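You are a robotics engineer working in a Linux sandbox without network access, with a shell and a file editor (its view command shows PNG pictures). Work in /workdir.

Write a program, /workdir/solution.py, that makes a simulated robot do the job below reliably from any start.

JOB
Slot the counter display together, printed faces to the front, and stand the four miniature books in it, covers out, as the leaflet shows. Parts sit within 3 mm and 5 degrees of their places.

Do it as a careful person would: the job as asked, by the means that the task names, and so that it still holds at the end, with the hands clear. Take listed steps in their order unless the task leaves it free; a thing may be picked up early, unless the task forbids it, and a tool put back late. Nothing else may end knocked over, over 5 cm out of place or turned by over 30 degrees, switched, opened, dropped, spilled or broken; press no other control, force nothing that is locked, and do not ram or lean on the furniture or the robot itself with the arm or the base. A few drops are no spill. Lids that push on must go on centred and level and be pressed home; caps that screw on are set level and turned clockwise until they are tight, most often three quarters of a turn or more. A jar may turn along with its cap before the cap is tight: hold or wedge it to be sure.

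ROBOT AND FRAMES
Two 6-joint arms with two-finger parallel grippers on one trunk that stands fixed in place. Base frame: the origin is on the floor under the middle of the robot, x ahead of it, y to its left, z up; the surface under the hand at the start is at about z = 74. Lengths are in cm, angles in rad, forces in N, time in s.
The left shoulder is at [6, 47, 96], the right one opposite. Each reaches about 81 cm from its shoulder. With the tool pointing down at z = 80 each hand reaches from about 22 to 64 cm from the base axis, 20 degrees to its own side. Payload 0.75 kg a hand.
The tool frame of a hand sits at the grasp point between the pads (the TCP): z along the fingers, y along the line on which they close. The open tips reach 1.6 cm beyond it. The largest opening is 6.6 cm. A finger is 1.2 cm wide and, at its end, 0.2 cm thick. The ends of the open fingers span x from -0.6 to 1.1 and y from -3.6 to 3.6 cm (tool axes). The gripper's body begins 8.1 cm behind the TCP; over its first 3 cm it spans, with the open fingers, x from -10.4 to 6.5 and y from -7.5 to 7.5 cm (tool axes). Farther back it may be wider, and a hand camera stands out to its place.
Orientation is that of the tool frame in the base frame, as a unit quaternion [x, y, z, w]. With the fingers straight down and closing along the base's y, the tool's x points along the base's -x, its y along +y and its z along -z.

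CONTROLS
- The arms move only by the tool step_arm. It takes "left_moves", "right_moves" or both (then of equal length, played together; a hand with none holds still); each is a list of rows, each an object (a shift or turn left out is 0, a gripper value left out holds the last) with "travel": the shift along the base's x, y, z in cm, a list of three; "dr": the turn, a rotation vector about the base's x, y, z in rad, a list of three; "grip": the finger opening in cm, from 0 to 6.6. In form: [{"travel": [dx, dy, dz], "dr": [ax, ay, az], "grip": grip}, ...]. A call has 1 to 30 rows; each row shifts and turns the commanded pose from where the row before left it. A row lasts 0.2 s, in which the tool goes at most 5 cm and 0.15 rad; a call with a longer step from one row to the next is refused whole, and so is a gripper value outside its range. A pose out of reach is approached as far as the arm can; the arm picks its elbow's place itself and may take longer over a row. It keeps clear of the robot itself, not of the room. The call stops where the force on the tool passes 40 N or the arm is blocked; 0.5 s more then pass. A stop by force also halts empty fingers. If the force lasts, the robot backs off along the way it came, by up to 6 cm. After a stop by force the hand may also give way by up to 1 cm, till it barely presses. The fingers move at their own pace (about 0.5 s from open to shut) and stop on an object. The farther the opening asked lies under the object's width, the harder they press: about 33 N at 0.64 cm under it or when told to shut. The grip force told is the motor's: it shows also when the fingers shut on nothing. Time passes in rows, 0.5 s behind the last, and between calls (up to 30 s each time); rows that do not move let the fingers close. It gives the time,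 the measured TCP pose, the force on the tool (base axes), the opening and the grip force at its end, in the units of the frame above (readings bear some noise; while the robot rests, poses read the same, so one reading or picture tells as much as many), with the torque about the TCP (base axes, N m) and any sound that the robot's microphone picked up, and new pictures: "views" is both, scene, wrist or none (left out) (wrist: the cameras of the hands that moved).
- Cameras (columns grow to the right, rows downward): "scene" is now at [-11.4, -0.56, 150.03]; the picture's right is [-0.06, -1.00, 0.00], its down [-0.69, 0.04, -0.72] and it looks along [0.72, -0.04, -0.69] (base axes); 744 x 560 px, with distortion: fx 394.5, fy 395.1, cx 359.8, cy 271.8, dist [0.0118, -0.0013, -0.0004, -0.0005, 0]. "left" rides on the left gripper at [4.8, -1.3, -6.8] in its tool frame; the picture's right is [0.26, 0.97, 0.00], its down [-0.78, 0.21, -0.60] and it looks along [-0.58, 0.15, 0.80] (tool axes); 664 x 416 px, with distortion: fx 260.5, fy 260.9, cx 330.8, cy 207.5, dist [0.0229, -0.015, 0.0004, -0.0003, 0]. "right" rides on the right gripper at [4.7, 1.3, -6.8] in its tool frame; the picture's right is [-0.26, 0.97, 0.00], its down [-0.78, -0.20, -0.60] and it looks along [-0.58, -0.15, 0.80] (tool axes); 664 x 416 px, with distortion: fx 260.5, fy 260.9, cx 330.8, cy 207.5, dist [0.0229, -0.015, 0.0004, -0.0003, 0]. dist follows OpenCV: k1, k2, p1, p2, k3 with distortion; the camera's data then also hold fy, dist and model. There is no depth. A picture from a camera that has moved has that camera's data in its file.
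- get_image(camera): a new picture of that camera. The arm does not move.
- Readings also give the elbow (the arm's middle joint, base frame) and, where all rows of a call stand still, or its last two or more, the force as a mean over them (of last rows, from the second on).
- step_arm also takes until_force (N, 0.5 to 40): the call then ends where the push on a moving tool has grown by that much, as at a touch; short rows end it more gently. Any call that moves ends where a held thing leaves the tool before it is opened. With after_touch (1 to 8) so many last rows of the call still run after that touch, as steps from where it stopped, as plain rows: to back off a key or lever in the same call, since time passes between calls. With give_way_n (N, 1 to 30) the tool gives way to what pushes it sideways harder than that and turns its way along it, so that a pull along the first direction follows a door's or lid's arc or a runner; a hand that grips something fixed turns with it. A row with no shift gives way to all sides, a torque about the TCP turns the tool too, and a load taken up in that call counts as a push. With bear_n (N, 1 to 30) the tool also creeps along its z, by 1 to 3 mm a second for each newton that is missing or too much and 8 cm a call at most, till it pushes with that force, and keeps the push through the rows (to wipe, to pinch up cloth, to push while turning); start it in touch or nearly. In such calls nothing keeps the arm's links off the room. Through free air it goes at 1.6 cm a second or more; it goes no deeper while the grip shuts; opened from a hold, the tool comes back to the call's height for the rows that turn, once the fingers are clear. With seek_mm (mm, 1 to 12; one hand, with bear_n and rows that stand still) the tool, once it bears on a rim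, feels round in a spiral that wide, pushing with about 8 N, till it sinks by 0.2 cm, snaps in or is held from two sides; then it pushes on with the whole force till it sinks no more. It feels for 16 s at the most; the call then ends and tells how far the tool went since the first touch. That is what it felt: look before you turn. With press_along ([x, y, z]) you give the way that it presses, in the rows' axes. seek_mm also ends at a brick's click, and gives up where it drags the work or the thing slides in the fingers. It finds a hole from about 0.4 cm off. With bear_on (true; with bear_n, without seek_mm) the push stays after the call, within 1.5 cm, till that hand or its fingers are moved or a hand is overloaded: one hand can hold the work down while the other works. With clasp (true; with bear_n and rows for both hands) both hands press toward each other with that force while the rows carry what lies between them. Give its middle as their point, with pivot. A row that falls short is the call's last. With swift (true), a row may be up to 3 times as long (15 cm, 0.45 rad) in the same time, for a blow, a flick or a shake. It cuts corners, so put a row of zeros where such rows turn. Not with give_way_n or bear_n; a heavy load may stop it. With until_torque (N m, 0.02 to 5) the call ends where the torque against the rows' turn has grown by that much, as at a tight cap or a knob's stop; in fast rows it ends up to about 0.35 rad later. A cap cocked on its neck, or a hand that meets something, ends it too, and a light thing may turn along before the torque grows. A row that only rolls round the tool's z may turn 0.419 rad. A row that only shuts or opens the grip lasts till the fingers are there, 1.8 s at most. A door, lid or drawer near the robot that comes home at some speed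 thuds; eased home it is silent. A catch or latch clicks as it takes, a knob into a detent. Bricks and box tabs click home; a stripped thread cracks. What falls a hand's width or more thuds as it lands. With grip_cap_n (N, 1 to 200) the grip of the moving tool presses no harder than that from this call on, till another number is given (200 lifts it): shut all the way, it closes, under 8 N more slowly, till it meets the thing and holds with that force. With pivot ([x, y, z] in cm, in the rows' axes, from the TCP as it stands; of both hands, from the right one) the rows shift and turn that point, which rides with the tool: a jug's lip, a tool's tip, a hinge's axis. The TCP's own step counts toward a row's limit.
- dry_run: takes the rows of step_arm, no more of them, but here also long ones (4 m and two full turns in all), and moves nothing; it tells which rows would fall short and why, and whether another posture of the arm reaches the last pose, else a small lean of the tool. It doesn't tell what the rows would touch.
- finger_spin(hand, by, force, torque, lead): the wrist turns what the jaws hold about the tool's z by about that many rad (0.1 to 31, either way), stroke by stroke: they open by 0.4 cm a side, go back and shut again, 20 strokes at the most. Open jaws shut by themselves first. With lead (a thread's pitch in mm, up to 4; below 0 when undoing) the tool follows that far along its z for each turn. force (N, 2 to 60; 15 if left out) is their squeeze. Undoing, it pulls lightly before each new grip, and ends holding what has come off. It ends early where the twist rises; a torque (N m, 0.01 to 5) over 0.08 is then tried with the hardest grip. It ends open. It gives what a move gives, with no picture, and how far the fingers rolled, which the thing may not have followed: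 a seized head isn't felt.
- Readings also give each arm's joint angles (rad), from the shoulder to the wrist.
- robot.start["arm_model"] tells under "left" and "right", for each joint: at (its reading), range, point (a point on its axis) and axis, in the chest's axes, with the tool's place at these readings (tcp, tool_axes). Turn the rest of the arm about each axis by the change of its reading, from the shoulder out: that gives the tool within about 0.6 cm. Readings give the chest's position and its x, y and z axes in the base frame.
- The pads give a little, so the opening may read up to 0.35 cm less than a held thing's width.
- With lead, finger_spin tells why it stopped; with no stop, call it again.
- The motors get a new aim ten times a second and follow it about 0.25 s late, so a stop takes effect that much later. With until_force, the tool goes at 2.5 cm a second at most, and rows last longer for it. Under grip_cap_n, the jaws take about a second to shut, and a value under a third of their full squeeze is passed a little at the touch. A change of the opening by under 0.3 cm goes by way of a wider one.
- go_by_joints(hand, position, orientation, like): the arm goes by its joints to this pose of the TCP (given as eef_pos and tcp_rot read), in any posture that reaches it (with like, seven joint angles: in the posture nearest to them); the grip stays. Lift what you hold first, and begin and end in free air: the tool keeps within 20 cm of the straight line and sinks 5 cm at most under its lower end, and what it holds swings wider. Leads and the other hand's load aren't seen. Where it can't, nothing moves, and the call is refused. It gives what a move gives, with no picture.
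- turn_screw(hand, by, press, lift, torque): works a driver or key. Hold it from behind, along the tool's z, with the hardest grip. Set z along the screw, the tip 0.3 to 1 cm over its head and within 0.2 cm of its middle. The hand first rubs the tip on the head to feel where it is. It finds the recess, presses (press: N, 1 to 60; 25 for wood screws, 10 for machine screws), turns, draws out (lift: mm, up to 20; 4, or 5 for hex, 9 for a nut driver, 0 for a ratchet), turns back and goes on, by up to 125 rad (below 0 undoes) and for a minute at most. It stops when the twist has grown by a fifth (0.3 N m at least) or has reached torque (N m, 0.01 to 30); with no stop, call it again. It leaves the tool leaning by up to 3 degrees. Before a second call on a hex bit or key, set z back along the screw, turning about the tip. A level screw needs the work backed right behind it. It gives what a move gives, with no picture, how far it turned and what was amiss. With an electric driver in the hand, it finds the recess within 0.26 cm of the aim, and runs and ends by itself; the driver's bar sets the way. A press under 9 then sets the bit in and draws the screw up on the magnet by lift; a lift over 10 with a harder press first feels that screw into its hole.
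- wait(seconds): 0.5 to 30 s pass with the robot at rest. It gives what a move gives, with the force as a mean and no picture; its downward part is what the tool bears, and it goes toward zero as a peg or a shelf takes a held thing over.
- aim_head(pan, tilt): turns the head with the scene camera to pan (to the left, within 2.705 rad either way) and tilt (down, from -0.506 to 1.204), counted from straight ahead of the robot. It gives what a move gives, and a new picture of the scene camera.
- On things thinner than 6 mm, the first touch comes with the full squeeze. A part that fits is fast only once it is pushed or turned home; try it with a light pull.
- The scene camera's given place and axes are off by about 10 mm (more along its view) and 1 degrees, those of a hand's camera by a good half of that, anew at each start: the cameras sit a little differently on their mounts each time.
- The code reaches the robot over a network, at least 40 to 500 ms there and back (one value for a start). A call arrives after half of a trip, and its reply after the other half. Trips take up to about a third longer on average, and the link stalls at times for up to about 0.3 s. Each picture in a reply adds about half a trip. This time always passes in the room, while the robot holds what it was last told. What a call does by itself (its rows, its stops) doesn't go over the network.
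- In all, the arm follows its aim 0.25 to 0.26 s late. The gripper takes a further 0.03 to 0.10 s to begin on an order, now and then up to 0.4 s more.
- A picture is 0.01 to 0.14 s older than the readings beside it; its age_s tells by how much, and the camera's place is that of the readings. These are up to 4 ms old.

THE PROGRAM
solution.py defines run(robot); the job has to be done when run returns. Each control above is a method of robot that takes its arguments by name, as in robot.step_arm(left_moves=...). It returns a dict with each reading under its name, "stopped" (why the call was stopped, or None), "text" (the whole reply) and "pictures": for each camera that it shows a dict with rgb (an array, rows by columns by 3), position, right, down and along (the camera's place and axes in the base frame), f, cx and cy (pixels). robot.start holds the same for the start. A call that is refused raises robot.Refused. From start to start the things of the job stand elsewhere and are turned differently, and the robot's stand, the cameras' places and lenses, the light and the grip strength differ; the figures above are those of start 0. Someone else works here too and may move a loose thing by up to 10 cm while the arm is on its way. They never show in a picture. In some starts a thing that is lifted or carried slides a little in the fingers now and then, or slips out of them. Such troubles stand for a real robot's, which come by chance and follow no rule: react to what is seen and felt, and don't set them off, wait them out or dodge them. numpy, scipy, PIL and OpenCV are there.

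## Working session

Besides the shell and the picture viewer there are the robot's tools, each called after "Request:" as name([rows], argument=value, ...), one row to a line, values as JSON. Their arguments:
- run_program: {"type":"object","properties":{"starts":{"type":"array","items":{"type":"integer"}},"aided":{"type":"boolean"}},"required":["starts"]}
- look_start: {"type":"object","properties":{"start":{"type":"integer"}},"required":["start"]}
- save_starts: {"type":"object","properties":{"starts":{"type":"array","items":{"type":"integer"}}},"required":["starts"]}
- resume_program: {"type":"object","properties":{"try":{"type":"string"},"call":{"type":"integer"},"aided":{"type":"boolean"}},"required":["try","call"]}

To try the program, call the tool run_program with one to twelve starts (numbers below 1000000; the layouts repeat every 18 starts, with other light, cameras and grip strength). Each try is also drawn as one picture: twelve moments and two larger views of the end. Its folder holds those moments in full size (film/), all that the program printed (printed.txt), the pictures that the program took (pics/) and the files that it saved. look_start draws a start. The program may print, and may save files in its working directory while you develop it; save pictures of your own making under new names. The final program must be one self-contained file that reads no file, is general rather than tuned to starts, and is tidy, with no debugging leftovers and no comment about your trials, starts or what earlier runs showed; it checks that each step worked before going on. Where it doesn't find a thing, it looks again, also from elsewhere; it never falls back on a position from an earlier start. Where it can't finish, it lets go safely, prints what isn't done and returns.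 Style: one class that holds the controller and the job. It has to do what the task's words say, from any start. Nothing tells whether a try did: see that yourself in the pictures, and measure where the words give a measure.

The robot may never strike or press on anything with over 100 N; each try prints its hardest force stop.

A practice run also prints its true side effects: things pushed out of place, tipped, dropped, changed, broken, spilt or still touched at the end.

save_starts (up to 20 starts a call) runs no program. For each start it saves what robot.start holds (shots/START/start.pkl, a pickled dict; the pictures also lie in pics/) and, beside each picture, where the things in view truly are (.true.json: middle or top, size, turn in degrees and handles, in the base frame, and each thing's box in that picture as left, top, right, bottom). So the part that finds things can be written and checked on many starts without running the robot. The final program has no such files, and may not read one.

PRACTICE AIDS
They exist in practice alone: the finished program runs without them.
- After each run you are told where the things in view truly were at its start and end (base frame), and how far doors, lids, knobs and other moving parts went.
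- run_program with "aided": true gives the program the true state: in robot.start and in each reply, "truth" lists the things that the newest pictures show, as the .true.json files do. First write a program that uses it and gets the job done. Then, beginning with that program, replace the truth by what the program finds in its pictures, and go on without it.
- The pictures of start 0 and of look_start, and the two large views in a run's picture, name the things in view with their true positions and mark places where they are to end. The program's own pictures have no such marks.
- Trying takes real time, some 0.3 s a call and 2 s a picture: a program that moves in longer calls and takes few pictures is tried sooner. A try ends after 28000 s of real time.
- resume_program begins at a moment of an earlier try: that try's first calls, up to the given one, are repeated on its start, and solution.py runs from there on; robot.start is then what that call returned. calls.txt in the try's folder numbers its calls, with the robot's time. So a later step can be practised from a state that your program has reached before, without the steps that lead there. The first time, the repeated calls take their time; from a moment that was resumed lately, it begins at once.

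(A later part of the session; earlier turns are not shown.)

```bash
cd /workdir && cat src/i_take*.py src/h_stock*.py
```

```text
    # ------------------------------------------------------------ taking and letting go

    def hand_room(self, hand, poses, gap, boxes):
        """How far the arm is from its limits, and the hand from the boxes, at poses of the tool."""
        (angles, room), boxes = self.angles_for(hand, poses), boxes + BODY
        return room, np.minimum.reduce([clearance(poses, HAND_SKIN, boxes) - 0.3,
                                        clearance(poses, finger_skin(gap), boxes),
                                        forearm_room(hand.arm, angles, boxes) - 0.5])

    def strain(self, hand, places, grip, gap, boxes, entries=()):
        """For places of a part, what it costs to come to this grip on it and to lift it.  Over 100 rules it out.

        entries are poses that the part passes, in its place's axes."""
        poses = np.vstack([places @ grip, places @ grip @ shift(z=-APPROACH), LIFT @ places @ grip,
                           *(places @ entry @ grip for entry in entries)])
        room, clear = (values.reshape(-1, len(places)).min(0) for values in self.hand_room(hand, poses, gap, boxes))
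        lacks = np.maximum([3 - room, 1.5 - room, 0.8 - clear], 0)
        return np.dot([1, 3, 4], lacks) + 100 * ((room < 0.3) | (clear < 0.1))

    def staleness(self, name, grip):
        """After a trouble, grasps that are not yet tried come first."""
        return 1.5 * self.grasps_used[name, grip.tobytes()] * bool(self.setbacks)

    def choose(self, hand, name, goal, entries=()):
        """The best grasp for taking a part and setting it down at the goal.

        The step's ends are alike, so its own axes may be turned round."""
        boxes = self.boxes(self.things(name))
        best, halves = Record(cost=np.inf), (0, 180) if name == "step" and self.frames[name].parent is None else (0,)
        for (cost, *grips), half in product(grasps(name, self.shapes[name]), halves):
            cost += self.staleness(name, grips[0])
            places = self.pose(name) @ turn(z=half), goal
            for place, passes, grip, gap in zip(places, ((), entries), grips, OPENINGS[name]):
                if cost < best.cost:
                    cost += self.strain(hand, place[None], grip, gap, boxes, passes)[0]
            if cost < best.cost:
                best = Record(cost=cost, taking=grips[0], carrying=grips[1], half=half)
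        self.frames[name].pose = self.frames[name].pose @ turn(z=best.half)
        return best

    def expect(self, name, *cameras):
        before = self.pose(name)
        if not self.inspect(name, *cameras) or abs(difference(self.pose(name), before)[5]) > 25 * DEG:
            raise RuntimeError(f"the {name} is not where it was")
        if self.gone:
            raise RuntimeError(f"the {min(self.gone)} is no longer in its place")

    def reach(self, hand, name, grasp, gap, depth, slack):
        """Brings the open fingers to a grasp on a thing, looking on the way.

        depth is how far before the grasp the fingertips pass the thing's outside."""
        def tool(back):
            return self.pose(name) @ grasp @ shift(z=-back)

        self.travel(hand, tool(APPROACH), gap)
        self.expect(name, hand.name, "scene")
        near = min(depth + 0.6, APPROACH - RUN_UP)
        self.stroke(hand, tool(near + RUN_UP), tool(near))
        self.expect(name, hand.name, "scene")
        if np.any(self.miss(hand, tool(near), [(0, 0, TIP)], tool(0)) > slack):
            self.settle(hand, tool(near + RUN_UP), tool(near), slack)
        self.stroke(hand, tool(near + RUN_UP), tool(0), free=False)

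    def span(self, name, grip):
        """How wide a part is between the fingers, and how far they open for it."""
        width = 0.3 if name in CARDS else np.abs(grip[:3, 1]) @ (self.shapes[name].high - self.shapes[name].low)
        return width, min(OPENINGS[name][0], width + 2.2)

    def holding(self, hand):
        """Whether the shut fingers stand as far apart as they do on the part that they took."""
        return max(0.4 * hand.width, hand.width - 0.5) < hand.gap < hand.width + 0.3

    def take(self, hand, name, grasp):
        """Grasps a part and lifts it out of its place."""
        if grasp.cost > 100:
            raise RuntimeError(f"there is no way to grasp the {name}")
        self.grasps_used[name, grasp.taking.tobytes()] += 1
        hand.width, gap = self.span(name, grasp.taking)
        tool, top = self.pose(name) @ grasp.taking, carry(self.pose(name), self.shapes[name].rim)[:, 2].max()
        depth = min((top - carry(tool, [0, 0, TIP])[2]) / -tool[2, 2], 3.3)
        self.reach(hand, name, grasp.taking, gap, depth, (0.25, 0.15, 0.3))
        self.set_gap(hand, 0.0)
        if not self.holding(hand):
            self.let_go(hand, gap)
            raise RuntimeError(f"the fingers missed the {name}")
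        rise = shift(*self.pose(name)[:3, 2] * 2.5) if name in CARDS else shift(z=2.5)
        hand.held = name
        self.frames[hand.hold].pose = shift(z=TIP - 0.3)
        self.frames[name].parent = hand.hold
        self.frames[name].pose = inverse(grasp.carrying @ self.frames[hand.hold].pose)
        self.slide(hand, rise @ self.pose(hand.name), 0.6, free=False)

    def tool_for(self, hand, pose):
        """The pose of the tool that puts the held part at this pose."""
        return pose @ inverse(self.pose(hand.held)) @ self.pose(hand.name)

    def let_go(self, hand, gap, parent=None):
        """Opens the fingers and draws them back."""
        self.send(hand, [hand.aim, self.slack_aim(hand)])
        if hand.held:
            attach(self.frames, hand.held, parent)
        hand.held = hand.errand = None
        self.set_gap(hand, gap)
        self.slide(hand, self.pose(hand.name) @ shift(z=-APPROACH), 1.0, free=False)

    def put(self, hand, goal):
        """Sets the held part down at a free place."""
        name, hand.errand = hand.held, goal
        self.travel(hand, self.tool_for(hand, shift(z=3) @ goal))
        if not self.inspect(name, hand.name, "scene") and not self.holding(hand):
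            raise RuntimeError(f"the {name} has slipped out of the fingers")
        for height in (1, -0.15):
            start, end = (self.tool_for(hand, shift(z=rise) @ goal) for rise in (2.5, height))
            self.stroke(hand, start, end, free=height > 0)
        self.let_go(hand, min(OPEN, hand.width + 2.2))
        self.come_to_rest(name, goal)

    def come_to_rest(self, name, place):
        """Notes that a part rests as it would at this place, but for a level shift and turn."""
        middle = shift(z=self.shapes[name].high[2] / 2)
        six = difference(self.frames[name].pose @ middle, place @ middle) * [1, 1, 0, 0, 0, 1]
        self.frames[name].pose = displaced(place @ middle, six) @ inverse(middle)

    def midway(self):
        """The y between the two holders, where the table has its middle."""
        return np.mean([self.pose(name)[1, 3] for name in HOLDERS])

    def free_places(self, name, ways):
        """Places on level ground where a part could rest in these ways, the nearest first."""
        shape, here = self.shapes[name], self.pose(name)[:3, 3]
        spots = here + corners(range(-20, 21, 2), range(-54, 55, 2) if name in CARDS else range(-20, 21, 2), [0])
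        spots[:, 2] = self.ground(spots)
        low = max(30, self.front + shape.high[0] + 1.5), self.midway() - 49, 0
        high = min(56, self.front + 40 - shape.high[2]), self.midway() + 49, TABLE_Z + 1
        spots = spots[np.all((spots > low) & (spots < high), axis=1)]
        poses = np.vstack([shift(*spot) @ ways for spot in spots[np.argsort(np.hypot(*(spots - here)[:, :2].T))]])
        base = (poses[:, :3, :3] @ corners(*zip(shape.low, shape.high)).T + poses[:, :3, 3:]).transpose(0, 2, 1)
        poses = poses[np.ptp(self.ground(base.reshape(-1, 3)).reshape(-1, 8), axis=1) == 0]
        return poses[clearance(shift(z=1.3) @ poses, shape.rim, self.boxes(self.things(name)), 0) > 1.2]

    def set_aside(self, hand):
        """Sets the held part down at the nearest free place where the hand has room.

        A card cannot stand.  It is leant toward where it is to lie, or else taken back to its rails."""
        yaws = yaw_of(self.pose(hand.held)) + np.array([0, -30, 30, -60, 60])
        ways = stances(self.shapes[hand.held], yaws, RESTS[1:3] if hand.held in CARDS else RESTS[:1])
        for place in self.free_places(hand.held, ways):
            goal = place @ turn(x=-55 * place[2, 1])
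            poses = self.tool_for(hand, np.array([goal, shift(z=3) @ goal]))
            poses = np.vstack([poses, poses @ shift(z=-APPROACH)])
            if np.min(self.hand_room(hand, poses, OPEN, self.boxes(self.things()))) > 1.5:
                return self.put(hand, goal)
        if hand.held not in CARDS:
            raise RuntimeError(f"there is no free place for the {hand.held}")
        holder, rack = RACKS[hand.held]
        return self.put(hand, self.pose(holder) @ shift(z=0.7) @ rack)

    # ------------------------------------------------------------ the plinth

    def plinth_room(self, poses, *but):
        boxes = self.boxes(self.things(*self.group("plinth"), *but))
        return clearance(poses, self.shapes["plinth"].rim, boxes, 0)

    def work_place(self):
        """Where the plinth is best worked on.

        That is well on the table and in reach, between the holders, and facing the left arm."""
        xs, ys = max(36, self.front + SUPPORT) + np.arange(3), self.midway() + np.arange(-8, 8.1, 0.5)
        spots = corners(xs, ys, [TABLE_Z])
        poses = np.array([shift(*spot) @ turn(z=WORK_YAW) for spot in spots])
        reach = np.linalg.norm((spots - self.hands["right"].arm.points[1])[:, :2], axis=1)
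        merit = (4 * np.minimum(self.plinth_room(poses, "step"), 2.2) - 0.7 * np.maximum(reach - 57, 0)
                 - np.abs(spots[:, :2] - [max(36, self.front + SUPPORT + 2), -6]) @ [0.4, 0.3])
        return poses[np.argmax(merit)]

    def footing(self, poses):
        """For poses of the plinth, how far the second nearest of its corners lies inside the table's edge."""
        ahead = poses[:, 0, :3] @ corners([-8.5, 8.5], [-5.8, 5.8], [0]).T
        return np.sort(ahead, axis=1)[:, 1] + poses[:, 0, 3] - self.front

    def plinth_path(self, goal):
        """The roomiest of a few ways to push the plinth over the table to the goal."""
        start = self.pose("plinth")
        x, yaw = start[0, 3], yaw_of(start)
        ways = [[(goal[0, 3] + short, goal[1, 3], yaw)] for short in (0, 1.5, 3)]
        ways += [[(x, goal[1, 3], yaw), *way] for way in ways] + [[], [(x, goal[1, 3], yaw_of(goal))]]
        paths = []
        for stops in ways:
            poses = [start] + [shift(a, b, TABLE_Z) @ turn(z=angle) for a, b, angle in stops] + [goal]
            path = np.vstack([line(a, b, 1.0) for a, b in zip(poses, poses[1:])])
            lack = np.maximum([2 - self.plinth_room(path, "step"), 1.5 - self.footing(path)], 0)
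            paths.append(((lack ** 2).sum() + 0.02 * len(path), path))
        return min(paths, key=lambda entry: entry[0])[1]

    def shelve_step(self):
        """Takes the step out of the plinth's way, to a free place on the cross panels' holder."""
        hand = self.hands["right"]
        self.take(hand, "step", self.choose(hand, "step", self.pose("cross holder") @ SHELF))
        self.put(hand, self.pose("cross holder") @ SHELF)

    def drag(self, path):
        """Pinches an end of the plinth, one fingertip in its slot, and takes it along the path as far as the arm can.

        An end that hangs over the table's edge is raised, lest it catch there."""
        start, boxes, gap = self.pose("plinth"), self.boxes(self.things("plinth")), 2.9
        best = (0, None)
        ways = product(self.hands.values(), (1, -1), (0, -4, 4), (0, -20, 20), (90, -90))
        for hand, end, along, tilt, across in ways:
            grasp = pinch((end * (7.6 + gap / 2), along, 1.5), tilt, 0, across=across)
            poses = np.array([start, *path]) @ grasp
            angles, room = self.angles_for(hand, poses)
            able = ((np.minimum(room, self.angles_for(hand, poses @ shift(z=-APPROACH))[1]) > 1.5)
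                    & (np.abs(np.diff(angles, axis=0, prepend=angles[:1])).max(1) < 1))
            key = hand.name, end, along
            cost = abs(along) / 2 + abs(tilt) / 4 + 1.2 * self.grasps_used[key]
            if np.append(able, False).argmin() - cost + 10 > best[0]:
                for back in (0, APPROACH):
                    able &= self.hand_room(hand, poses @ shift(z=-back), gap, boxes)[1] > 0.8
                count = np.append(able, False).argmin() - 1
                merit = count - cost + 10 * (count == len(path))
                if count > 0 and merit > best[0]:
                    best = merit, (hand, grasp, count, key)
        if best[1] is None:
            raise RuntimeError("the plinth cannot be reached")
        hand, grasp, count, key = best[1]
        self.grasps_used[key] += 1
        self.reach(hand, "plinth", grasp, gap, 0.5, (0.4, 0.09, 0.25))
        for radius in (0.2, 0.35):
            if self.miss(hand, self.pose("plinth") @ grasp, [(0, 0, TIP)], start)[2] > 0.3:
                self.wiggle(hand, (0, 0, TIP), radius, 0.1)
        self.set_gap(hand, 0.0)
        if 1.9 < hand.gap < 2.6 and np.abs(difference(self.pose("plinth"), start)[:3]).max() < 1.5:
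            poses = np.array([self.pose("plinth"), *path[:count]]) @ inverse(self.pose("plinth")) @ self.pose(hand.name)
            poses[:, 2, 3] += 0.1 + 0.3 * (self.footing(start[None])[0] < 1 and poses[0, 0, 3] < start[0, 3])
            self.play(hand, self.path_for(hand, poses), free=False)
            self.frames["plinth"].pose = path[count - 1]
        self.let_go(hand, 2.7)
        self.expect("plinth", hand.name, "scene")

    def set_plinth(self):
        """Brings the plinth to where both hands reach all of it."""
        goal = self.work_place()
        for attempt in range(7):
            off, leave = difference(goal, self.pose("plinth")), attempt + 4 * self.setbacks
            if np.hypot(*off[:2]) < 1.3 + 0.1 * leave and abs(off[5]) < (5.5 + 0.5 * leave) * DEG:
                return
            path = self.plinth_path(goal)
            shelved = np.linalg.norm(difference(self.pose("cross holder") @ SHELF, self.pose("step"))[:3]) < 1.5
            if not shelved and clearance(path, self.shapes["plinth"].rim, self.boxes(["step"]), 0).min() < 2.5:
                self.shelve_step()
            else:
                self.drag(path)
        raise RuntimeError("the plinth does not come to its place")

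    # ------------------------------------------------------------ taking stock

    def likeliest(self, views, names, others, poses, enough):
        """Fits the first of the things from one after another of these poses, till enough of it shows.

        The first pose is the one to be expected, and stays unless another is clearly
        better.  The best fit is kept, and the answer is whether it is borne out."""
        name, found = names[0], []
        for pose in poses:
            self.frames[self.mover(name)].pose = pose
            result = self.refit(views, names, others, 3 if found else 1)
            share = result.share[name] * (name in result.shown)
            found.append((share + 0.1 * (not found), share > 0, self.frames[self.mover(name)].pose))
            if share > enough * (0.7 if len(found) > 1 else 1):
                break
        _, shown, self.frames[self.mover(name)].pose = max(found, key=lambda entry: entry[0])
        return shown

    def recount_dots(self, name, views):
        """Moves a cross panel by a row or a column of its dots if it fits better there, and tells whether it does."""
        poses = [self.frames[name].pose @ shift(x * 13 / 6, 0, z * 3) for x, z in product((0, -1, 1), repeat=2)]
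        results = []
        for pose in poses:
            self.frames[name].pose = pose
            results.append(fit(self.frames, views, [name], {name: SEAT_DOUBT}, ()))
        shares = [result.share[name] * (result.count[name] > 0.5 * results[0].count[name]) for result in results]
        best = np.argmax([shares[0] + 0.04, *shares[1:]])
        self.frames[name].pose = poses[best]
        return best > 0

    def inspect(self, name, *cameras):
        """Looks at a thing and at what it stands in or goes into, and tells whether it is about where it was.

        A held part that shows poorly may have slid or, in free air, swung between
        the fingertips.  A book whose spine is not yet known may face the other way."""
        views, root = self.look(*cameras), lineage(self.frames, name)[-1]
        names = list(dict.fromkeys([name] + self.group("plinth" if root in HANDS else root)))
        others = [other for other in self.things(*names) if "scene" in cameras and (
            other in STANDS or np.linalg.norm(difference(self.pose(other), self.pose(name))[:2]) < 18)]
        swings = (15, -15, 30, -30, 45, -45) if root in HANDS and not self.entering(name) else ()
        poses = [self.frames[self.mover(name)].pose @ turn(y=by) for by in (0, 0, *swings)]
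        if root in BOOKS and self.votes[name][0] < 0.5:
            poses.append(poses[0] @ turn(z=180))
        shown = self.likeliest(views, names, others, poses, 0.7 * (root in HANDS))
        if shown and name in CROSSES and self.recount_dots(name, views):
            self.refit(views, names, others)
        return shown

    def calibrate(self):
        """Finds how each hand's camera sits, from the outline of its fingers."""
        for hand in self.hands.values():
            views = self.look(hand.name)
            first = develop(self.robot.start["pictures"][hand.name], self.whites[hand.name])
            first.camera, first.aside, first.gap = hand.eye, 2.0, self.robot.start[hand.name + "_finger_gap"]
            given = self.frames[hand.eye].pose
            for along in (0, 1.5, -1.5, 3, -3):
                self.frames[hand.eye].pose = given @ shift(z=along)
                result = fit(self.frames, [first, *views], [hand.name], {hand.eye: MOUNT_DOUBT}, (1, 0.4, 0.15))
                if result.share[hand.name] > 0.85 - 0.05 * self.setbacks:
                    break
            else:
                self.frames[hand.eye].pose = given
                raise RuntimeError(f"the {hand.name} camera does not show its fingers")

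    def anchor(self, views, names):
        """Fits all three cameras to the things, and then shifts the whole to where the hands are read."""
        read = np.array([self.pose(name)[:2, 3] for name in HANDS]) @ [1, 1j]
        doubts = {name: self.doubt(name) for name in names}
        fit(self.frames, views[:1], names, {"scene": spread(1, 1, 1.5, 1, 1, 1), **doubts})
        for name, view in zip(HANDS, views[1:]):
            fit(self.frames, [view], names, {name: spread(1.2, 1.2, 0.6, 2, 2, 2)}, (1, 0.5, 0.2))
        result = fit(self.frames, views, names, {**dict.fromkeys(("scene",) + HANDS, 2 * HAND_DOUBT), **doubts})
        seen = np.array([self.pose(name)[:2, 3] for name in HANDS]) @ [1, 1j]
        angle = np.angle((read[0] - read[1]) / (seen[0] - seen[1]))
        move = read.mean() - seen.mean() * np.exp(1j * angle)
        for part in self.frames.values():
            if part.parent is None:
                part.pose = twist([move.real, move.imag, 0, 0, 0, angle]) @ part.pose
        for name in HANDS:
            self.learn_offsets(self.hands[name], result.sigma[name])

    def seek(self, name, views):
        """Searches for a thing near where it was and then everywhere, if need be from other places."""
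        x, y = self.pose(name)[:2, 3] if name in self.frames else (0, 0)
        for side in (14, 34, None):
            for area in [((x - 12, x + 12), (y - 12, y + 12))] * bool(x) + [()]:
                if self.find(name, views, *area):
                    if name in self.refit(views, self.group(name), self.things(*self.group(name))).shown:
                        return views
            if side is None:
                raise RuntimeError(f"the {name} is not to be seen")
            for hand in self.hands.values():
                if not hand.held:
                    self.watch(hand, [(42, side * hand.side, TABLE_Z)], 180 - 50 * hand.side, 55, 36)
            views = self.look("scene", *HANDS)
            self.refit(views, [stand for stand in STANDS if stand != name])

    def survey(self):
        """Finds everything, and how the cameras truly sit.  Each new try looks with the head turned otherwise."""
        self.frames.pop("scene", None)
        self.whites.clear()
        self.note(self.robot.aim_head(pan=(0.0, 0.2, -0.2)[self.setbacks % 3], tilt=0.85 + 0.1 * (self.setbacks % 2)))
        for hand in self.hands.values():
            here = self.pose(hand.name)
            self.slide(hand, shift(-2, 3 * hand.side, max(0, 102 - here[2, 3])) @ here, 2, OPEN)
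        for hand in self.hands.values():
            self.park(hand)
        self.calibrate()
        views = self.look("scene", *HANDS)
        for name in STANDS:
            if not self.find(name, views[:1], ys=RANGES[name]):
                raise RuntimeError(f"the {name} is not to be seen")
        self.anchor(views, list(STANDS + CARDS))
        self.front = table_front(views[0], self.pose("scene"))
        for view in views:
            view.front = self.front
        for name in ("step",) + BOOKS:
            if not self.find(name, views):
                views = self.seek(name, views)
        self.refit(views, self.things())

    def take_stock(self):
        """Stands back, and searches anew for whatever is no longer where it was."""
        for hand in self.hands.values():
            if not hand.held:
                self.park(hand)
        views = self.look("scene", *HANDS)
        names = sorted(self.things(), key=lambda name: name not in HOLDERS)
        result = self.refit(views, names)
        for name in names:
            missed = name in self.dropped or (result.count[name] >= 10 and name not in result.shown)
            if missed and self.frames[name].parent is None:
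                views = self.seek(name, views)
            self.dropped.discard(name)
```

```bash
cd /workdir && cat src/g_core*.py
```

```text
# ---------------------------------------------------------------- the robot at work

# The least step that each joint makes reliably from rest (rad), and the way (cm) that gets them all sliding.
LEAST_STEP = np.array([1.3, 7, 7, 7, 7, 6]) / 1000
RUN_UP = 1.5
OPEN = 6.6

# The robot's platform, with the berth that the arms give it, and their pedestals.
BODY = [(np.eye(4), *box) for box in np.array([[(-40, -70, 0), (19, 70, 84)],
                                               [(-2, 39, 0), (14, 55, 100)], [(-2, -55, 0), (14, -39, 100)]])]


class Assembler:
    """Drives the two arms and does the job.  A step that fails raises RuntimeError."""

    def __init__(self, robot):
        self.robot = robot
        self.shapes = make_shapes()
        self.frames, self.hands, self.lenses, self.whites, self.front = {}, {}, {}, {}, 27.0
        self.votes = {name: np.zeros(2) for name in ("plinth",) + BOOKS}
        self.done, self.gone, self.dropped = [], set(), set()
        self.tries, self.grasps_used, self.setbacks = Counter(), Counter(), 0
        start = robot.start
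        for name in HANDS:
            angles = np.array(start[name + "_joint angles"])[MOTORS]
            arm = make_arm(start["arm_model"][name], start["chest position"])
            self.hands[name] = Record(
                name=name, eye=name + " eye", hold=name + " hold", side=1 if name == "left" else -1, arm=arm,
                held=None, width=0.0, errand=None, aim=angles + friction(arm, angles)[0][0],
                sag=np.zeros(6), repeats=0, offsets=np.zeros(9), rest=np.zeros(6),
                doubt=np.diag(np.append(np.array([0.7, 0.8, 0.9, 1.4, 1.6, 1.8]) * DEG, [0.2] * 3) ** 2))
            read = shift(*start[name + "_eef_pos"])
            read[:3, :3] = Rotation.from_quat(start[name + "_tcp_rot"]).as_matrix()
            self.frames[name] = frame(read)
            self.frames[name + " eye"] = frame(inverse(read) @ camera_pose(start["pictures"][name]), name)
            self.frames[name + " hold"] = frame(np.eye(4), name)
        self.note(start)

    # ------------------------------------------------------------ where the hands are

    def other(self, hand):
        return self.hands["right" if hand.name == "left" else "left"]

    def note(self, reply):
        """Takes over the readings of a reply."""
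        for hand in self.hands.values():
            hand.angles = np.array(reply[hand.name + "_joint angles"])[MOTORS]
            hand.gap = reply[hand.name + "_finger_gap"]
            self.frames[hand.name].pose = self.tool_at(hand, hand.angles)[0]
        return reply

    def pose(self, name):
        return placed(self.frames, name)

    def tool_at(self, hand, angles):
        """Where the tool truly is when the joints read these angles."""
        tools = forward(hand.arm, angles + hand.offsets[:6])[0]
        return displaced(tools, hand.rest + np.append(hand.offsets[6:], [0] * 3))

    def angles_for(self, hand, poses):
        angles, room = backward(hand.arm, displaced(poses, -hand.rest - np.append(hand.offsets[6:], [0] * 3)))
        return angles - hand.offsets[:6], room

    def learn_offsets(self, hand, sigma):
        """Explains the tool's pose, as a picture gave it, by offsets of the joints and the shoulder."""
        seen, hand.rest = self.frames[hand.name].pose, np.zeros(6)
        slopes = np.c_[jacobian(hand.arm, hand.angles), np.eye(6, 3)]
        noise = np.diag(spread(0.15, 0.15, 0.15, 0.35, 0.35, 0.35) ** 2 + np.repeat(sigma.reshape(2, 3).max(1), 3) ** 2)
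        gain = hand.doubt @ slopes.T @ np.linalg.inv(slopes @ hand.doubt @ slopes.T + noise)
        hand.offsets = hand.offsets + gain @ difference(seen, self.tool_at(hand, hand.angles)[0])
        hand.doubt = 1.03 * (hand.doubt - gain @ slopes @ hand.doubt)
        hand.rest = difference(seen, self.tool_at(hand, hand.angles)[0])

    # ------------------------------------------------------------ moving

    def play(self, hand, path, gap=None, free=True):
        """Takes the joints through these angles, aiming past them by their friction and sag.

        In free air, the sag is learnt anew from where the joints come to rest."""
        path = np.array([hand.angles, *path])
        sags, spans = friction(hand.arm, path)
        slack, run = np.clip((hand.aim - path[0] - sags[0] - hand.sag) / spans[0], -1, 1), np.zeros(6)
        aims = [hand.aim]
        for step, angles, sag, span in zip(np.diff(path, axis=0), path[1:], sags[1:], spans[1:]):
            run = np.where(step * run < 0, 0, run) + step
            slack = np.clip(slack + step / 0.001, -1, 1) * (run != 0)
            aims.append(angles + sag + hand.sag + slack * span)
        self.send(hand, aims, gap)
        if free:
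            hand.repeats = hand.repeats + 1 if np.abs(path[-1] - path[0]).max() < 0.1 else 0
            slid = (np.maximum(np.abs(run), np.abs(path[-1] - path[0])) > LEAST_STEP) & (slack != 0)
            gain = (0.5, 0.8, 0.5, 0.35)[min(hand.repeats, 3)] * slid
            hand.sag = np.clip(hand.sag + gain * (path[-1] - hand.angles), -3 * spans[-1], 3 * spans[-1])

    def reckon_aim(self, hand, lag):
        """Corrects the record of the arm's aim where, in free air, the joints lag by more than sag can explain."""
        span = 1.5 * friction(hand.arm, hand.angles)[1][0]
        sag = np.clip(lag, -span, span)
        hand.aim, hand.sag = hand.aim - lag + sag, np.where(sag == lag, hand.sag, sag)

    def send(self, hand, aims, gap=None):
        poses = forward(hand.arm, aims)[0]
        rows = []
        for six in map(difference, poses[1:], poses):
            count = int(max(np.linalg.norm(six[:3]) / 4.8, np.linalg.norm(six[3:]) / 0.145)) + 1
            row = {"travel": (six[:3] / count).tolist(), "dr": (six[3:] / count).tolist()}
            rows += [row if gap is None else dict(row, grip=gap)] * count
        hand.aim = aims[-1]
        for first in range(0, len(rows), 30):
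            reply = self.note(self.robot.step_arm(**{hand.name + "_moves": rows[first:first + 30]}))
            if why := reply["stopped"] or next((key for key in reply if "out of reach" in key), None):
                hand.aim = self.slack_aim(hand)
                raise RuntimeError(f"the {hand.name} arm was stopped: {why}")

    def set_gap(self, hand, gap):
        self.note(self.robot.step_arm(**{hand.name + "_moves": [{"grip": gap}]}))

    def slack_aim(self, hand):
        """The aim at which the arm stays where it is and presses on nothing."""
        return hand.angles + friction(hand.arm, hand.angles)[0][0] + hand.sag

    def path_for(self, hand, poses):
        angles, room = self.angles_for(hand, poses)
        if room.min() < -0.1 or np.abs(np.diff([hand.angles, *angles], axis=0)).max() > 1.0:
            raise RuntimeError(f"the {hand.name} hand cannot reach")
        return angles

    def slide(self, hand, pose, pace=1.0, gap=None, free=True):
        """Moves the tool along a straight line, by pace (cm) a row, and ends gently."""
        poses = line(self.pose(hand.name), pose, pace)
        last = poses[-2] if len(poses) > 1 else self.pose(hand.name)
        poses = [*poses[:-1], displaced(last, 0.7 * difference(pose, last)), pose]
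        self.play(hand, self.path_for(hand, poses), gap, free)

    def stroke(self, hand, start, end, point=(0, 0, TIP), free=True):
        """Draws the tool back to start, and takes it to end at an even pace.

        Only joints that slide all the way stop where they should.  So those with
        little to do are left where they stick, and the others make up for it at
        a point of the tool."""
        plain = self.path_for(hand, [start, *line(start, end, 0.28)])
        slopes = jacobian(hand.arm, plain[-1])
        slopes[:3] += np.cross(slopes[3:].T, end[:3, :3] @ point).T
        slopes *= np.array([1, 1, 0.7, 4, 4, 7])[:, None]
        idle = np.abs(plain[-1] - plain[0]) < 0.0013 * len(plain)
        stuck, path = np.zeros(6, bool), plain
        for joints in ([1, 2, 3, 4, 5], [0]):
            stuck[joints] = (idle & (np.abs(path[-1] - hand.angles) < LEAST_STEP * (1 if free else 1.6)))[joints]
            path = np.where(stuck, hand.angles, plain)
            live = slopes[:, ~stuck]
            damped = np.linalg.inv(live.T @ live + 60 * np.eye(live.shape[1]))
            path[:, ~stuck] -= (path - plain) @ slopes.T @ live @ damped
        away = np.linalg.norm(difference(start, self.pose(hand.name))[:3])
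        back = np.linspace(hand.angles, path[0], 2 + int(away / 0.8))
        self.play(hand, [*back[1:], *path, *path[-1:].repeat(0 if free else 2, 0)], free=free)

    def wiggle(self, hand, point, radius, sink=0.0):
        """Swings a point of the tool twice round a level circle by the wrist alone, while the arm pushes down."""
        tool = shift(z=-sink) @ forward(hand.arm, hand.aim)[0][0]
        wrist = carry(tool @ inverse(hand.arm.tool), hand.arm.points[4])
        lever = carry(tool, point) - wrist
        phases = np.arange(10) * 2 * np.pi / 5
        turns = np.cross([0, 0, 1], np.c_[np.cos(phases), np.sin(phases), 0 * phases]) * radius / lever[2]
        poses = [shift(*wrist) @ twist([0, 0, 0, *by]) @ shift(*-wrist) @ tool for by in turns]
        self.send(hand, [hand.aim, *backward(hand.arm, poses + [tool] * 3)[0]])

    def miss(self, hand, pose, points, axes):
        """How far points of the tool are from where they would be at this pose, along these axes."""
        return np.abs((carry(self.pose(hand.name), points) - carry(pose, points)) @ axes[:3, :3]).max(0)

    def settle(self, hand, start, end, slack, points=((0, 0, TIP),), axes=None):
        """Repeats a stroke till it leaves points of the tool within slack of where they belong."""
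        for _ in range(4):
            self.stroke(hand, start, end, np.mean(points, 0))
            miss = self.miss(hand, end, points, end if axes is None else axes)
            if np.all(miss <= slack):
                return
        if miss.max() > 0.9:
            raise RuntimeError(f"something is in the {hand.name} hand's way")

    # ------------------------------------------------------------ planning

    def boxes(self, names):
        return [(self.pose(name), low, high) for name in names for low, high in self.frames[name].shape.boxes]

    def things(self, *but):
        """The names of what stands about, apart from what is held."""
        held = [hand.held for hand in self.hands.values()]
        return [name for name, part in self.frames.items() if part.shape and name not in held + list(but)]

    def arm_boxes(self, hand, angles=None):
        angles = hand.angles if angles is None else angles
        tool, wide = self.tool_at(hand, angles)[0], hand.gap / 2
        fingers = [((-1.7, -wide - 1.5, -2.5), (1.7, wide + 1.5, TIP)), ((-2.7, -wide - 3, -8.1), (3, wide + 3, -2.5))]
        boxes = [(tool, *np.array(box)) for box in [*HAND_BOXES, *fingers]] + limb_boxes(hand.arm, angles)
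        if hand.held:
            part = tool @ inverse(self.pose(hand.name)) @ self.pose(hand.held)
            boxes.append((part, self.shapes[hand.held].low, self.shapes[hand.held].high))
        return boxes

    def room_along(self, hand, angles, boxes):
        """How near the hand, its load and its forearm come to the boxes at each row of angles."""
        tools, parts = self.tool_at(hand, angles), [HAND_SKIN, finger_skin(hand.gap)]
        if hand.held:
            parts.append(carry(inverse(self.pose(hand.name)) @ self.pose(hand.held), self.shapes[hand.held].rim))
        rooms = [clearance(tools, points, boxes) for points in parts]
        return np.minimum.reduce(rooms + [forearm_room(hand.arm, angles, boxes)])

    def stops(self, hand, angles):
        """Joint angles around these, mostly higher and nearer to the shoulder, that a route may go by."""
        tool = self.tool_at(hand, angles)[0]
        home = np.append(hand.arm.points[1, :2] - tool[:2, 3], 0)
        home /= np.linalg.norm(home)
        moves = [[0, 0, up] + home * back
                 for up, back in ((4, 0), (9, 0), (15, 0), (5, 4), (10, 5), (15, 7), (20, 12), (8, 12))]
        moves += [-tool[:3, 2] * back for back in (4, 9)]
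        poses = [shift(*move) @ tool for move in moves]
        for six in np.random.default_rng(self.setbacks).standard_normal((50, 6)) * spread(7, 7, 6, 15, 15, 20):
            poses.append(displaced(tool, six + np.append(4 * home + [0, 0, 10], [0, 0, 0])))
        angles, room = self.angles_for(hand, poses)
        return angles[room > 1.5]

    def route(self, hand, goal):
        """A path of joint angles to the goal that keeps clear of everything, or None."""
        boxes = self.boxes(self.things()) + self.arm_boxes(self.other(hand)) + BODY
        ends = np.array([hand.angles, goal])
        tight, spots = self.room_along(hand, ends, boxes), self.tool_at(hand, ends)[:, :3, 3]

        def clear(angles):
            away = np.linalg.norm(self.tool_at(hand, angles)[:, None, :3, 3] - spots, axis=2)
            return self.room_along(hand, angles, boxes) >= np.minimum((tight - 0.25 + 0.2 * away).min(1), 2.4)

        if tight[1] < 0.2:
            return None
        drawn_in = [0.3, -0.35, 1.5, 0, 1.5, ends[:, 5].mean()]
        nodes = np.vstack([self.stops(hand, ends[0]), self.stops(hand, goal), drawn_in])
        nodes = np.vstack([ends, nodes[clear(nodes)]])
        lengths = np.linalg.norm((nodes[:, None] - nodes) * [4, 4, 3, 1, 1.5, 1], axis=2) + 0.15
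        checked = np.zeros(lengths.shape, bool)
        for _ in range(500):
            onward, way = dijkstra(lengths, indices=1, return_predecessors=True)[1], [0]
            while way[-1] > 1 or len(way) == 1:
                way.append(onward[way[-1]])
            if way[-1] < 0:
                break
            legs = list(zip(way, way[1:]))
            for a, b in sorted(legs, key=min):
                checked[a, b] = checked[a, b] or clear(joint_line(hand.arm, nodes[a], nodes[b], 1.5)).all()
                if not checked[a, b]:
                    lengths[a, b] = lengths[b, a] = 0
                    break
            else:
                return np.vstack([joint_line(hand.arm, nodes[a], nodes[b], 2.4 if hand.held else 3.6) for a, b in legs])
        return None

    def travel(self, hand, pose, gap=None, make_room=True):
        """Takes the tool to a pose through free air.  The other hand gives way if it has to."""
        angles, room = self.angles_for(hand, pose)
        if room[0] < 0:
            raise RuntimeError(f"the {hand.name} hand cannot reach")
        path = self.route(hand, angles[0])
        if path is None and make_room and not self.other(hand).held:
            self.park(self.other(hand), False)
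            path = self.route(hand, angles[0])
        if path is None:
            raise RuntimeError(f"the {hand.name} hand finds no free way")
        meant = path[-1] + hand.sag
        self.play(hand, path, gap)
        self.reckon_aim(hand, meant - hand.angles)

    def park(self, hand, make_room=True):
        """Takes a hand out to the side, from where it looks at the table's middle."""
        pose = shift(32, 38 * hand.side, 101) @ turn(z=-62 * hand.side) @ turn(y=-33) @ DOWN
        if np.abs(difference(pose, self.pose(hand.name))[:3]).max() > 2:
            self.travel(hand, pose, OPEN, make_room)

    # ------------------------------------------------------------ looking

    def mask(self, view, camera, own=None, tools=None):
        """Marks where the robot hides things in a view."""
        hulls = []
        for hand in self.hands.values():
            tool, angles = (tools or {}).get(hand.name, (self.pose(hand.name), hand.angles))
            hulls += [carry(tool, part) for sign in (1, -1) for part in finger_points(hand.gap, sign)]
            if hand.name != own:
                hulls += map(box_corners, [(tool, *box) for box in HAND_BOXES] + limb_boxes(hand.arm, angles))
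        view.hidden = cv2.dilate(hull_mask(view, [carry(inverse(camera), hull) for hull in hulls]), np.ones((7, 7)))

    def look(self, *cameras):
        views = []
        for camera in cameras:
            picture = self.robot.get_image(camera=camera)["pictures"][camera]
            if camera not in self.whites:
                self.whites[camera] = table_white(picture)
            view = develop(picture, self.whites[camera])
            view.front = self.front
            if camera == "scene":
                view.camera, view.aside = camera, 1.5
                self.frames.setdefault(camera, frame(camera_pose(picture)))
            else:
                view.camera, view.aside, view.gap = camera + " eye", 2.0, self.hands[camera].gap
            self.mask(view, self.pose(view.camera), camera)
            self.lenses[camera] = Record(size=view.size, focal=view.focal, centre=view.centre, dist=view.dist)
            views.append(view)
        return views

    def mover(self, name):
        """The frame by which a thing is moved in a fit: its own, or for a held one that between the fingertips."""
        return next((hand.hold for hand in self.hands.values() if hand.held == name), name)

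    def doubt(self, name):
        """How far a thing may be from where it was last seen.  The sides are free to lean till the back ties them."""
        parent = self.frames[name].parent
        if self.mover(name) != name:
            return HOLD_DOUBT if name in CARDS else CLAMP_DOUBT
        if name in self.done:
            return NUDGE_DOUBT if name not in CARDS else SEAT_DOUBT if "back" in self.done else LEANING_DOUBT
        if name in CARDS and parent:
            return RACK_DOUBT if parent in HOLDERS else LANDING_DOUBT
        return STAND_DOUBT if name in STANDS else SMALL_DOUBT if parent or level(self.pose(name)) else FALLEN_DOUBT

    def borne_out(self, name, result):
        """Whether a fit found enough of a thing's edges.

        A card may also be vouched for by what it stands in, and the step, which is
        as pale as the table, by the one picture that shows it best."""
        parent = self.frames[name].parent
        if name == "step" and parent is None and result.best[name] > 0.58:
            return True
        need = (0.36 if parent else 0.4 if name == "plinth" else 0.5) * 0.9 ** min(self.setbacks, 3)
        group = [other for other in self.group(parent) if other in result.count] if parent in STANDS else [name]
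        weights = [result.count[other] + 1 for other in group]
        vouched = name in CARDS and np.average([result.share[other] for other in group], weights=weights) > 0.45
        return result.count[name] >= 10 and result.share[name] >= (0.6 * need if vouched else need)

    def refit(self, views, names, others=(), scale=1.0):
        """Fits the hands that took the views, and these things, to the pictures, and tells which things show.

        The others only help to place the cameras.  Where the first of the things
        is not borne out, nothing is changed."""
        free = {}
        for view in views:
            if view.camera == "scene":
                free["scene"] = HAND_DOUBT / 2
            else:
                free[self.frames[view.camera].parent] = HAND_DOUBT
        cameras, movers = list(free), {name: self.mover(name) for name in [*names, *others]}
        for name in sorted(movers, key=lambda name: len(lineage(self.frames, name))):
            free[movers[name]] = self.doubt(name) * (1 if name in self.done or movers[name] in CARDS else scale)
        before = {name: self.frames[name].pose for name in free}
        result = fit(self.frames, views, list(movers), free)
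        result.shown = [name for name in movers if self.borne_out(name, result)]
        kept = []
        if names[0] in result.shown:
            kept = cameras + [movers[name] for name in names if name in result.shown or name in STANDS]
        loose = [name for name in result.shown if kept and name in self.votes and self.frames[name].parent is None]
        votes = {name: self.ballot(name, views) for name in loose if name in BOOKS or not self.done}
        for name in free:
            if name not in kept:
                self.frames[name].pose = before[name]
            elif name in HANDS:
                self.learn_offsets(self.hands[name], result.sigma[name])
        for name in self.done if kept else ():
            if name in CARDS and result.count.get(name, 0) >= 60:
                (self.gone.add if result.share[name] < 0.16 else self.gone.discard)(name)
        for name, cast_votes in votes.items():
            self.count_votes(name, cast_votes)
        return result

    def ballot(self, name, views):
        """Rows of what speaks for a thing's facing and for its being the right way up.

        A book's covers have a say once it is known which end is its top."""
        votes = [(facing_vote(self.frames, view, name), title_vote(self.frames, view, name)) for view in views]
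        if name in BOOKS and self.votes[name][1] >= 0.5:
            votes += [(cover_vote(self.frames, view, name), 0) for view in views]
        return np.array(votes)

    def count_votes(self, name, votes):
        """Adds up the votes.  Where more speaks against it, a thing's record is turned round or over."""
        totals = self.votes[name] + (votes * np.abs(votes)).sum(0)
        for total, half_turn in zip(totals, half_turns(self.shapes[name])):
            if total < 0:
                self.frames[name].pose = self.frames[name].pose @ half_turn
        self.votes[name] = np.abs(totals)

    def group(self, name):
        """A thing and all that stands in it."""
        return [name] + [other for other, part in self.frames.items() if part.parent == name]

    def ground(self, spots, *but):
        """The height of the table, of a holder's board or of the display's floors at these spots."""
        heights = np.full(len(spots), TABLE_Z)
        for name in STANDS + ("step",) * ("step" in self.done):
            if name in self.frames and name not in but:
                top = self.shapes[name].boxes[0, 1]
                heights[(np.abs(carry(inverse(self.pose(name)), spots))[:, :2] < top[:2]).all(1)] += top[2]
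        return heights

    def find_in_rack(self, name, views):
        """Tells whether a card that has slipped out of the fingers has dropped back between its rails."""
        holder, rack = RACKS[name]
        fits = [(0.3, self.frames[name])]
        for along in range(-4, 5, 2):
            self.frames[name] = frame(rack @ shift(along), holder, self.shapes[name])
            result = fit(self.frames, views, [name], {name: RACK_DOUBT * [3, 1, 1, 1, 1, 1]})
            fits.append((result.share[name] * (result.count[name] >= 25), self.frames[name]))
        self.frames[name] = max(fits, key=lambda entry: entry[0])[1]
        return self.frames[name].parent == holder

    def find(self, name, views, xs=(24, 68), ys=(-60, 52)):
        """Searches the views for a thing, and tells whether it is there.

        After a trouble, a book may have fallen over.  Of the cards, only the header can stand by itself."""
        if name in CARDS and ((racked := self.find_in_rack(name, views)) or name != "header"):
            return racked
        self.frames.setdefault(name, frame(np.eye(4), None, self.shapes[name]))
        for card, (holder, pose) in RACKS.items():
            if holder == name:
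                self.frames.setdefault(card, frame(pose, holder, self.shapes[card]))
        group, shape = self.group(name), self.shapes[name]
        symmetric = group in (["plinth"], ["step"])
        yaws = np.arange(-130, -49, 5) if name in HOLDERS else np.arange(0, 180 if symmetric else 360, 12)
        kinds = [stances(shape, yaws)]
        if name in BOOKS and self.setbacks:
            kinds.append(stances(shape, range(0, 360, 20), TUMBLES))
        found = [entry for ways in kinds
                 for entry in search(self.frames, views, group, ways, xs, ys, lambda spots: self.ground(spots, name))]
        boxes = self.boxes([other for other in self.things(*group) if other in RACKS and other not in self.done])
        books = self.boxes([other for other in self.things(name) if other in BOOKS and name in BOOKS])
        first, best = {part: self.frames[part].pose for part in group}, (0.55, None)
        for match, pose in found:
            room = min(clearance(shift(z=0.5) @ pose, shape.rim, boxes), clearance(pose, shape.boxes.mean(1), books))
            if room < 0 or match < 0.6 * max(entry[0] for entry in found):
                continue
            self.frames[name].pose = pose
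            free = {part: self.doubt(part) * (2.5 if part == name else 1) for part in group}
            free[name][2:5] *= not level(pose)
            result = fit(self.frames, views, group, free)
            merit = result.share[name] + 0.5 * match - 0.1 * (not level(pose))
            if result.count[name] >= 8 and merit > best[0]:
                best = merit, {part: self.frames[part].pose for part in group}
            for part in group:
                self.frames[part].pose = first[part]
        for part, pose in (best[1] or {}).items():
            self.frames[part].pose = pose
        if name in self.votes and len(group) == 1 and best[1]:
            self.votes[name] = np.array([0, 9.0 * level(self.pose(name))])
        return best[1] is not None

    def share_seen(self, hand, angles, points):
        """What share of the points a hand's camera would see at these joint angles."""
        tool, lens = self.tool_at(hand, angles)[0], self.lenses[hand.name]
        camera = tool @ self.frames[hand.eye].pose
        self.mask(lens, camera, hand.name, {hand.name: (tool, angles)})
        seen = carry(inverse(camera), points)
        bodies = bodies_before(self.frames, camera, [hand.held for hand in self.hands.values()]).values()
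        pixels = project(lens, seen)
        return np.mean(within(lens, pixels, 12) & (lookup(lens.hidden, pixels[:, None])[:, 0] == 0)
                       & (cast(bodies, camera, seen / seen[:, 2:])[0] > seen[:, 2] - 1))

    def watch(self, hand, points, azimuth, elevation=38, distance=23, busy=()):
        """Takes a hand to where its camera sees these points, as nearly as may be from the given side.

        busy are joint angles that the other arm is going to pass through."""
        other, eye, middle = self.other(hand), self.frames[hand.eye].pose, np.mean(points, 0)
        sight = eye[:3, :3] @ [0, -0.16, 0.987]
        upright = np.eye(4)
        upright[:3, :3] = Rotation.align_vectors([[0, 0, -1], [0, 1, 0]], [sight, [0, 1, 0]], [100, 1])[0].as_matrix()
        ways = np.array(list(product(range(-100, 101, 20), (-12, 0, 12, 24), range(-160, 161, 40), (0, 4, 9, 15))))
        costs = np.abs(ways) @ [1 / 22, 1 / 12, 1 / 90, 1 / 5]
        poses = np.tile(shift(*middle), (len(ways), 1, 1))
        turns = Rotation.from_euler("ZYZ", ways[:, :3] + [azimuth + 180, elevation - 90, 0], degrees=True)
        poses[:, :3, :3] = turns.as_matrix()
        poses = poses @ upright
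        targets = eye[:3, 3] + np.outer(distance + ways[:, 3], sight)
        poses[:, :3, 3] -= np.einsum("nij,nj->ni", poses[:, :3, :3], targets)
        angles, room = self.angles_for(hand, poses)
        fixed = self.boxes(self.things()) + BODY
        moving = [box for row in [other.angles, *busy] for box in self.arm_boxes(other, row)] if len(busy) else []
        order = np.array([number for number in np.argsort(costs) if room[number] > 1.5], int)
        best, least, tried = None, np.inf, 0
        for chosen in np.array_split(order, len(order) // 30 + 1):
            if not len(chosen) or costs[chosen[0]] > least or tried > 30:
                break
            free = np.minimum(self.room_along(hand, angles[chosen], fixed) + 0.5,
                              self.room_along(hand, angles[chosen], moving))
            for number in chosen[free > 3]:
                if costs[number] < least:
                    tried += 1
                    cost = costs[number] + 7 * (1 - self.share_seen(hand, angles[number], points))
                    if cost < least:
                        best, least = poses[number], cost
        if best is None:
            raise RuntimeError(f"the {hand.name} hand finds no place to look from")
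        if np.abs(difference(best, self.pose(hand.name)) * [1, 1, 1, 20, 20, 20]).max() > 2:
            self.travel(hand, best, OPEN)
```

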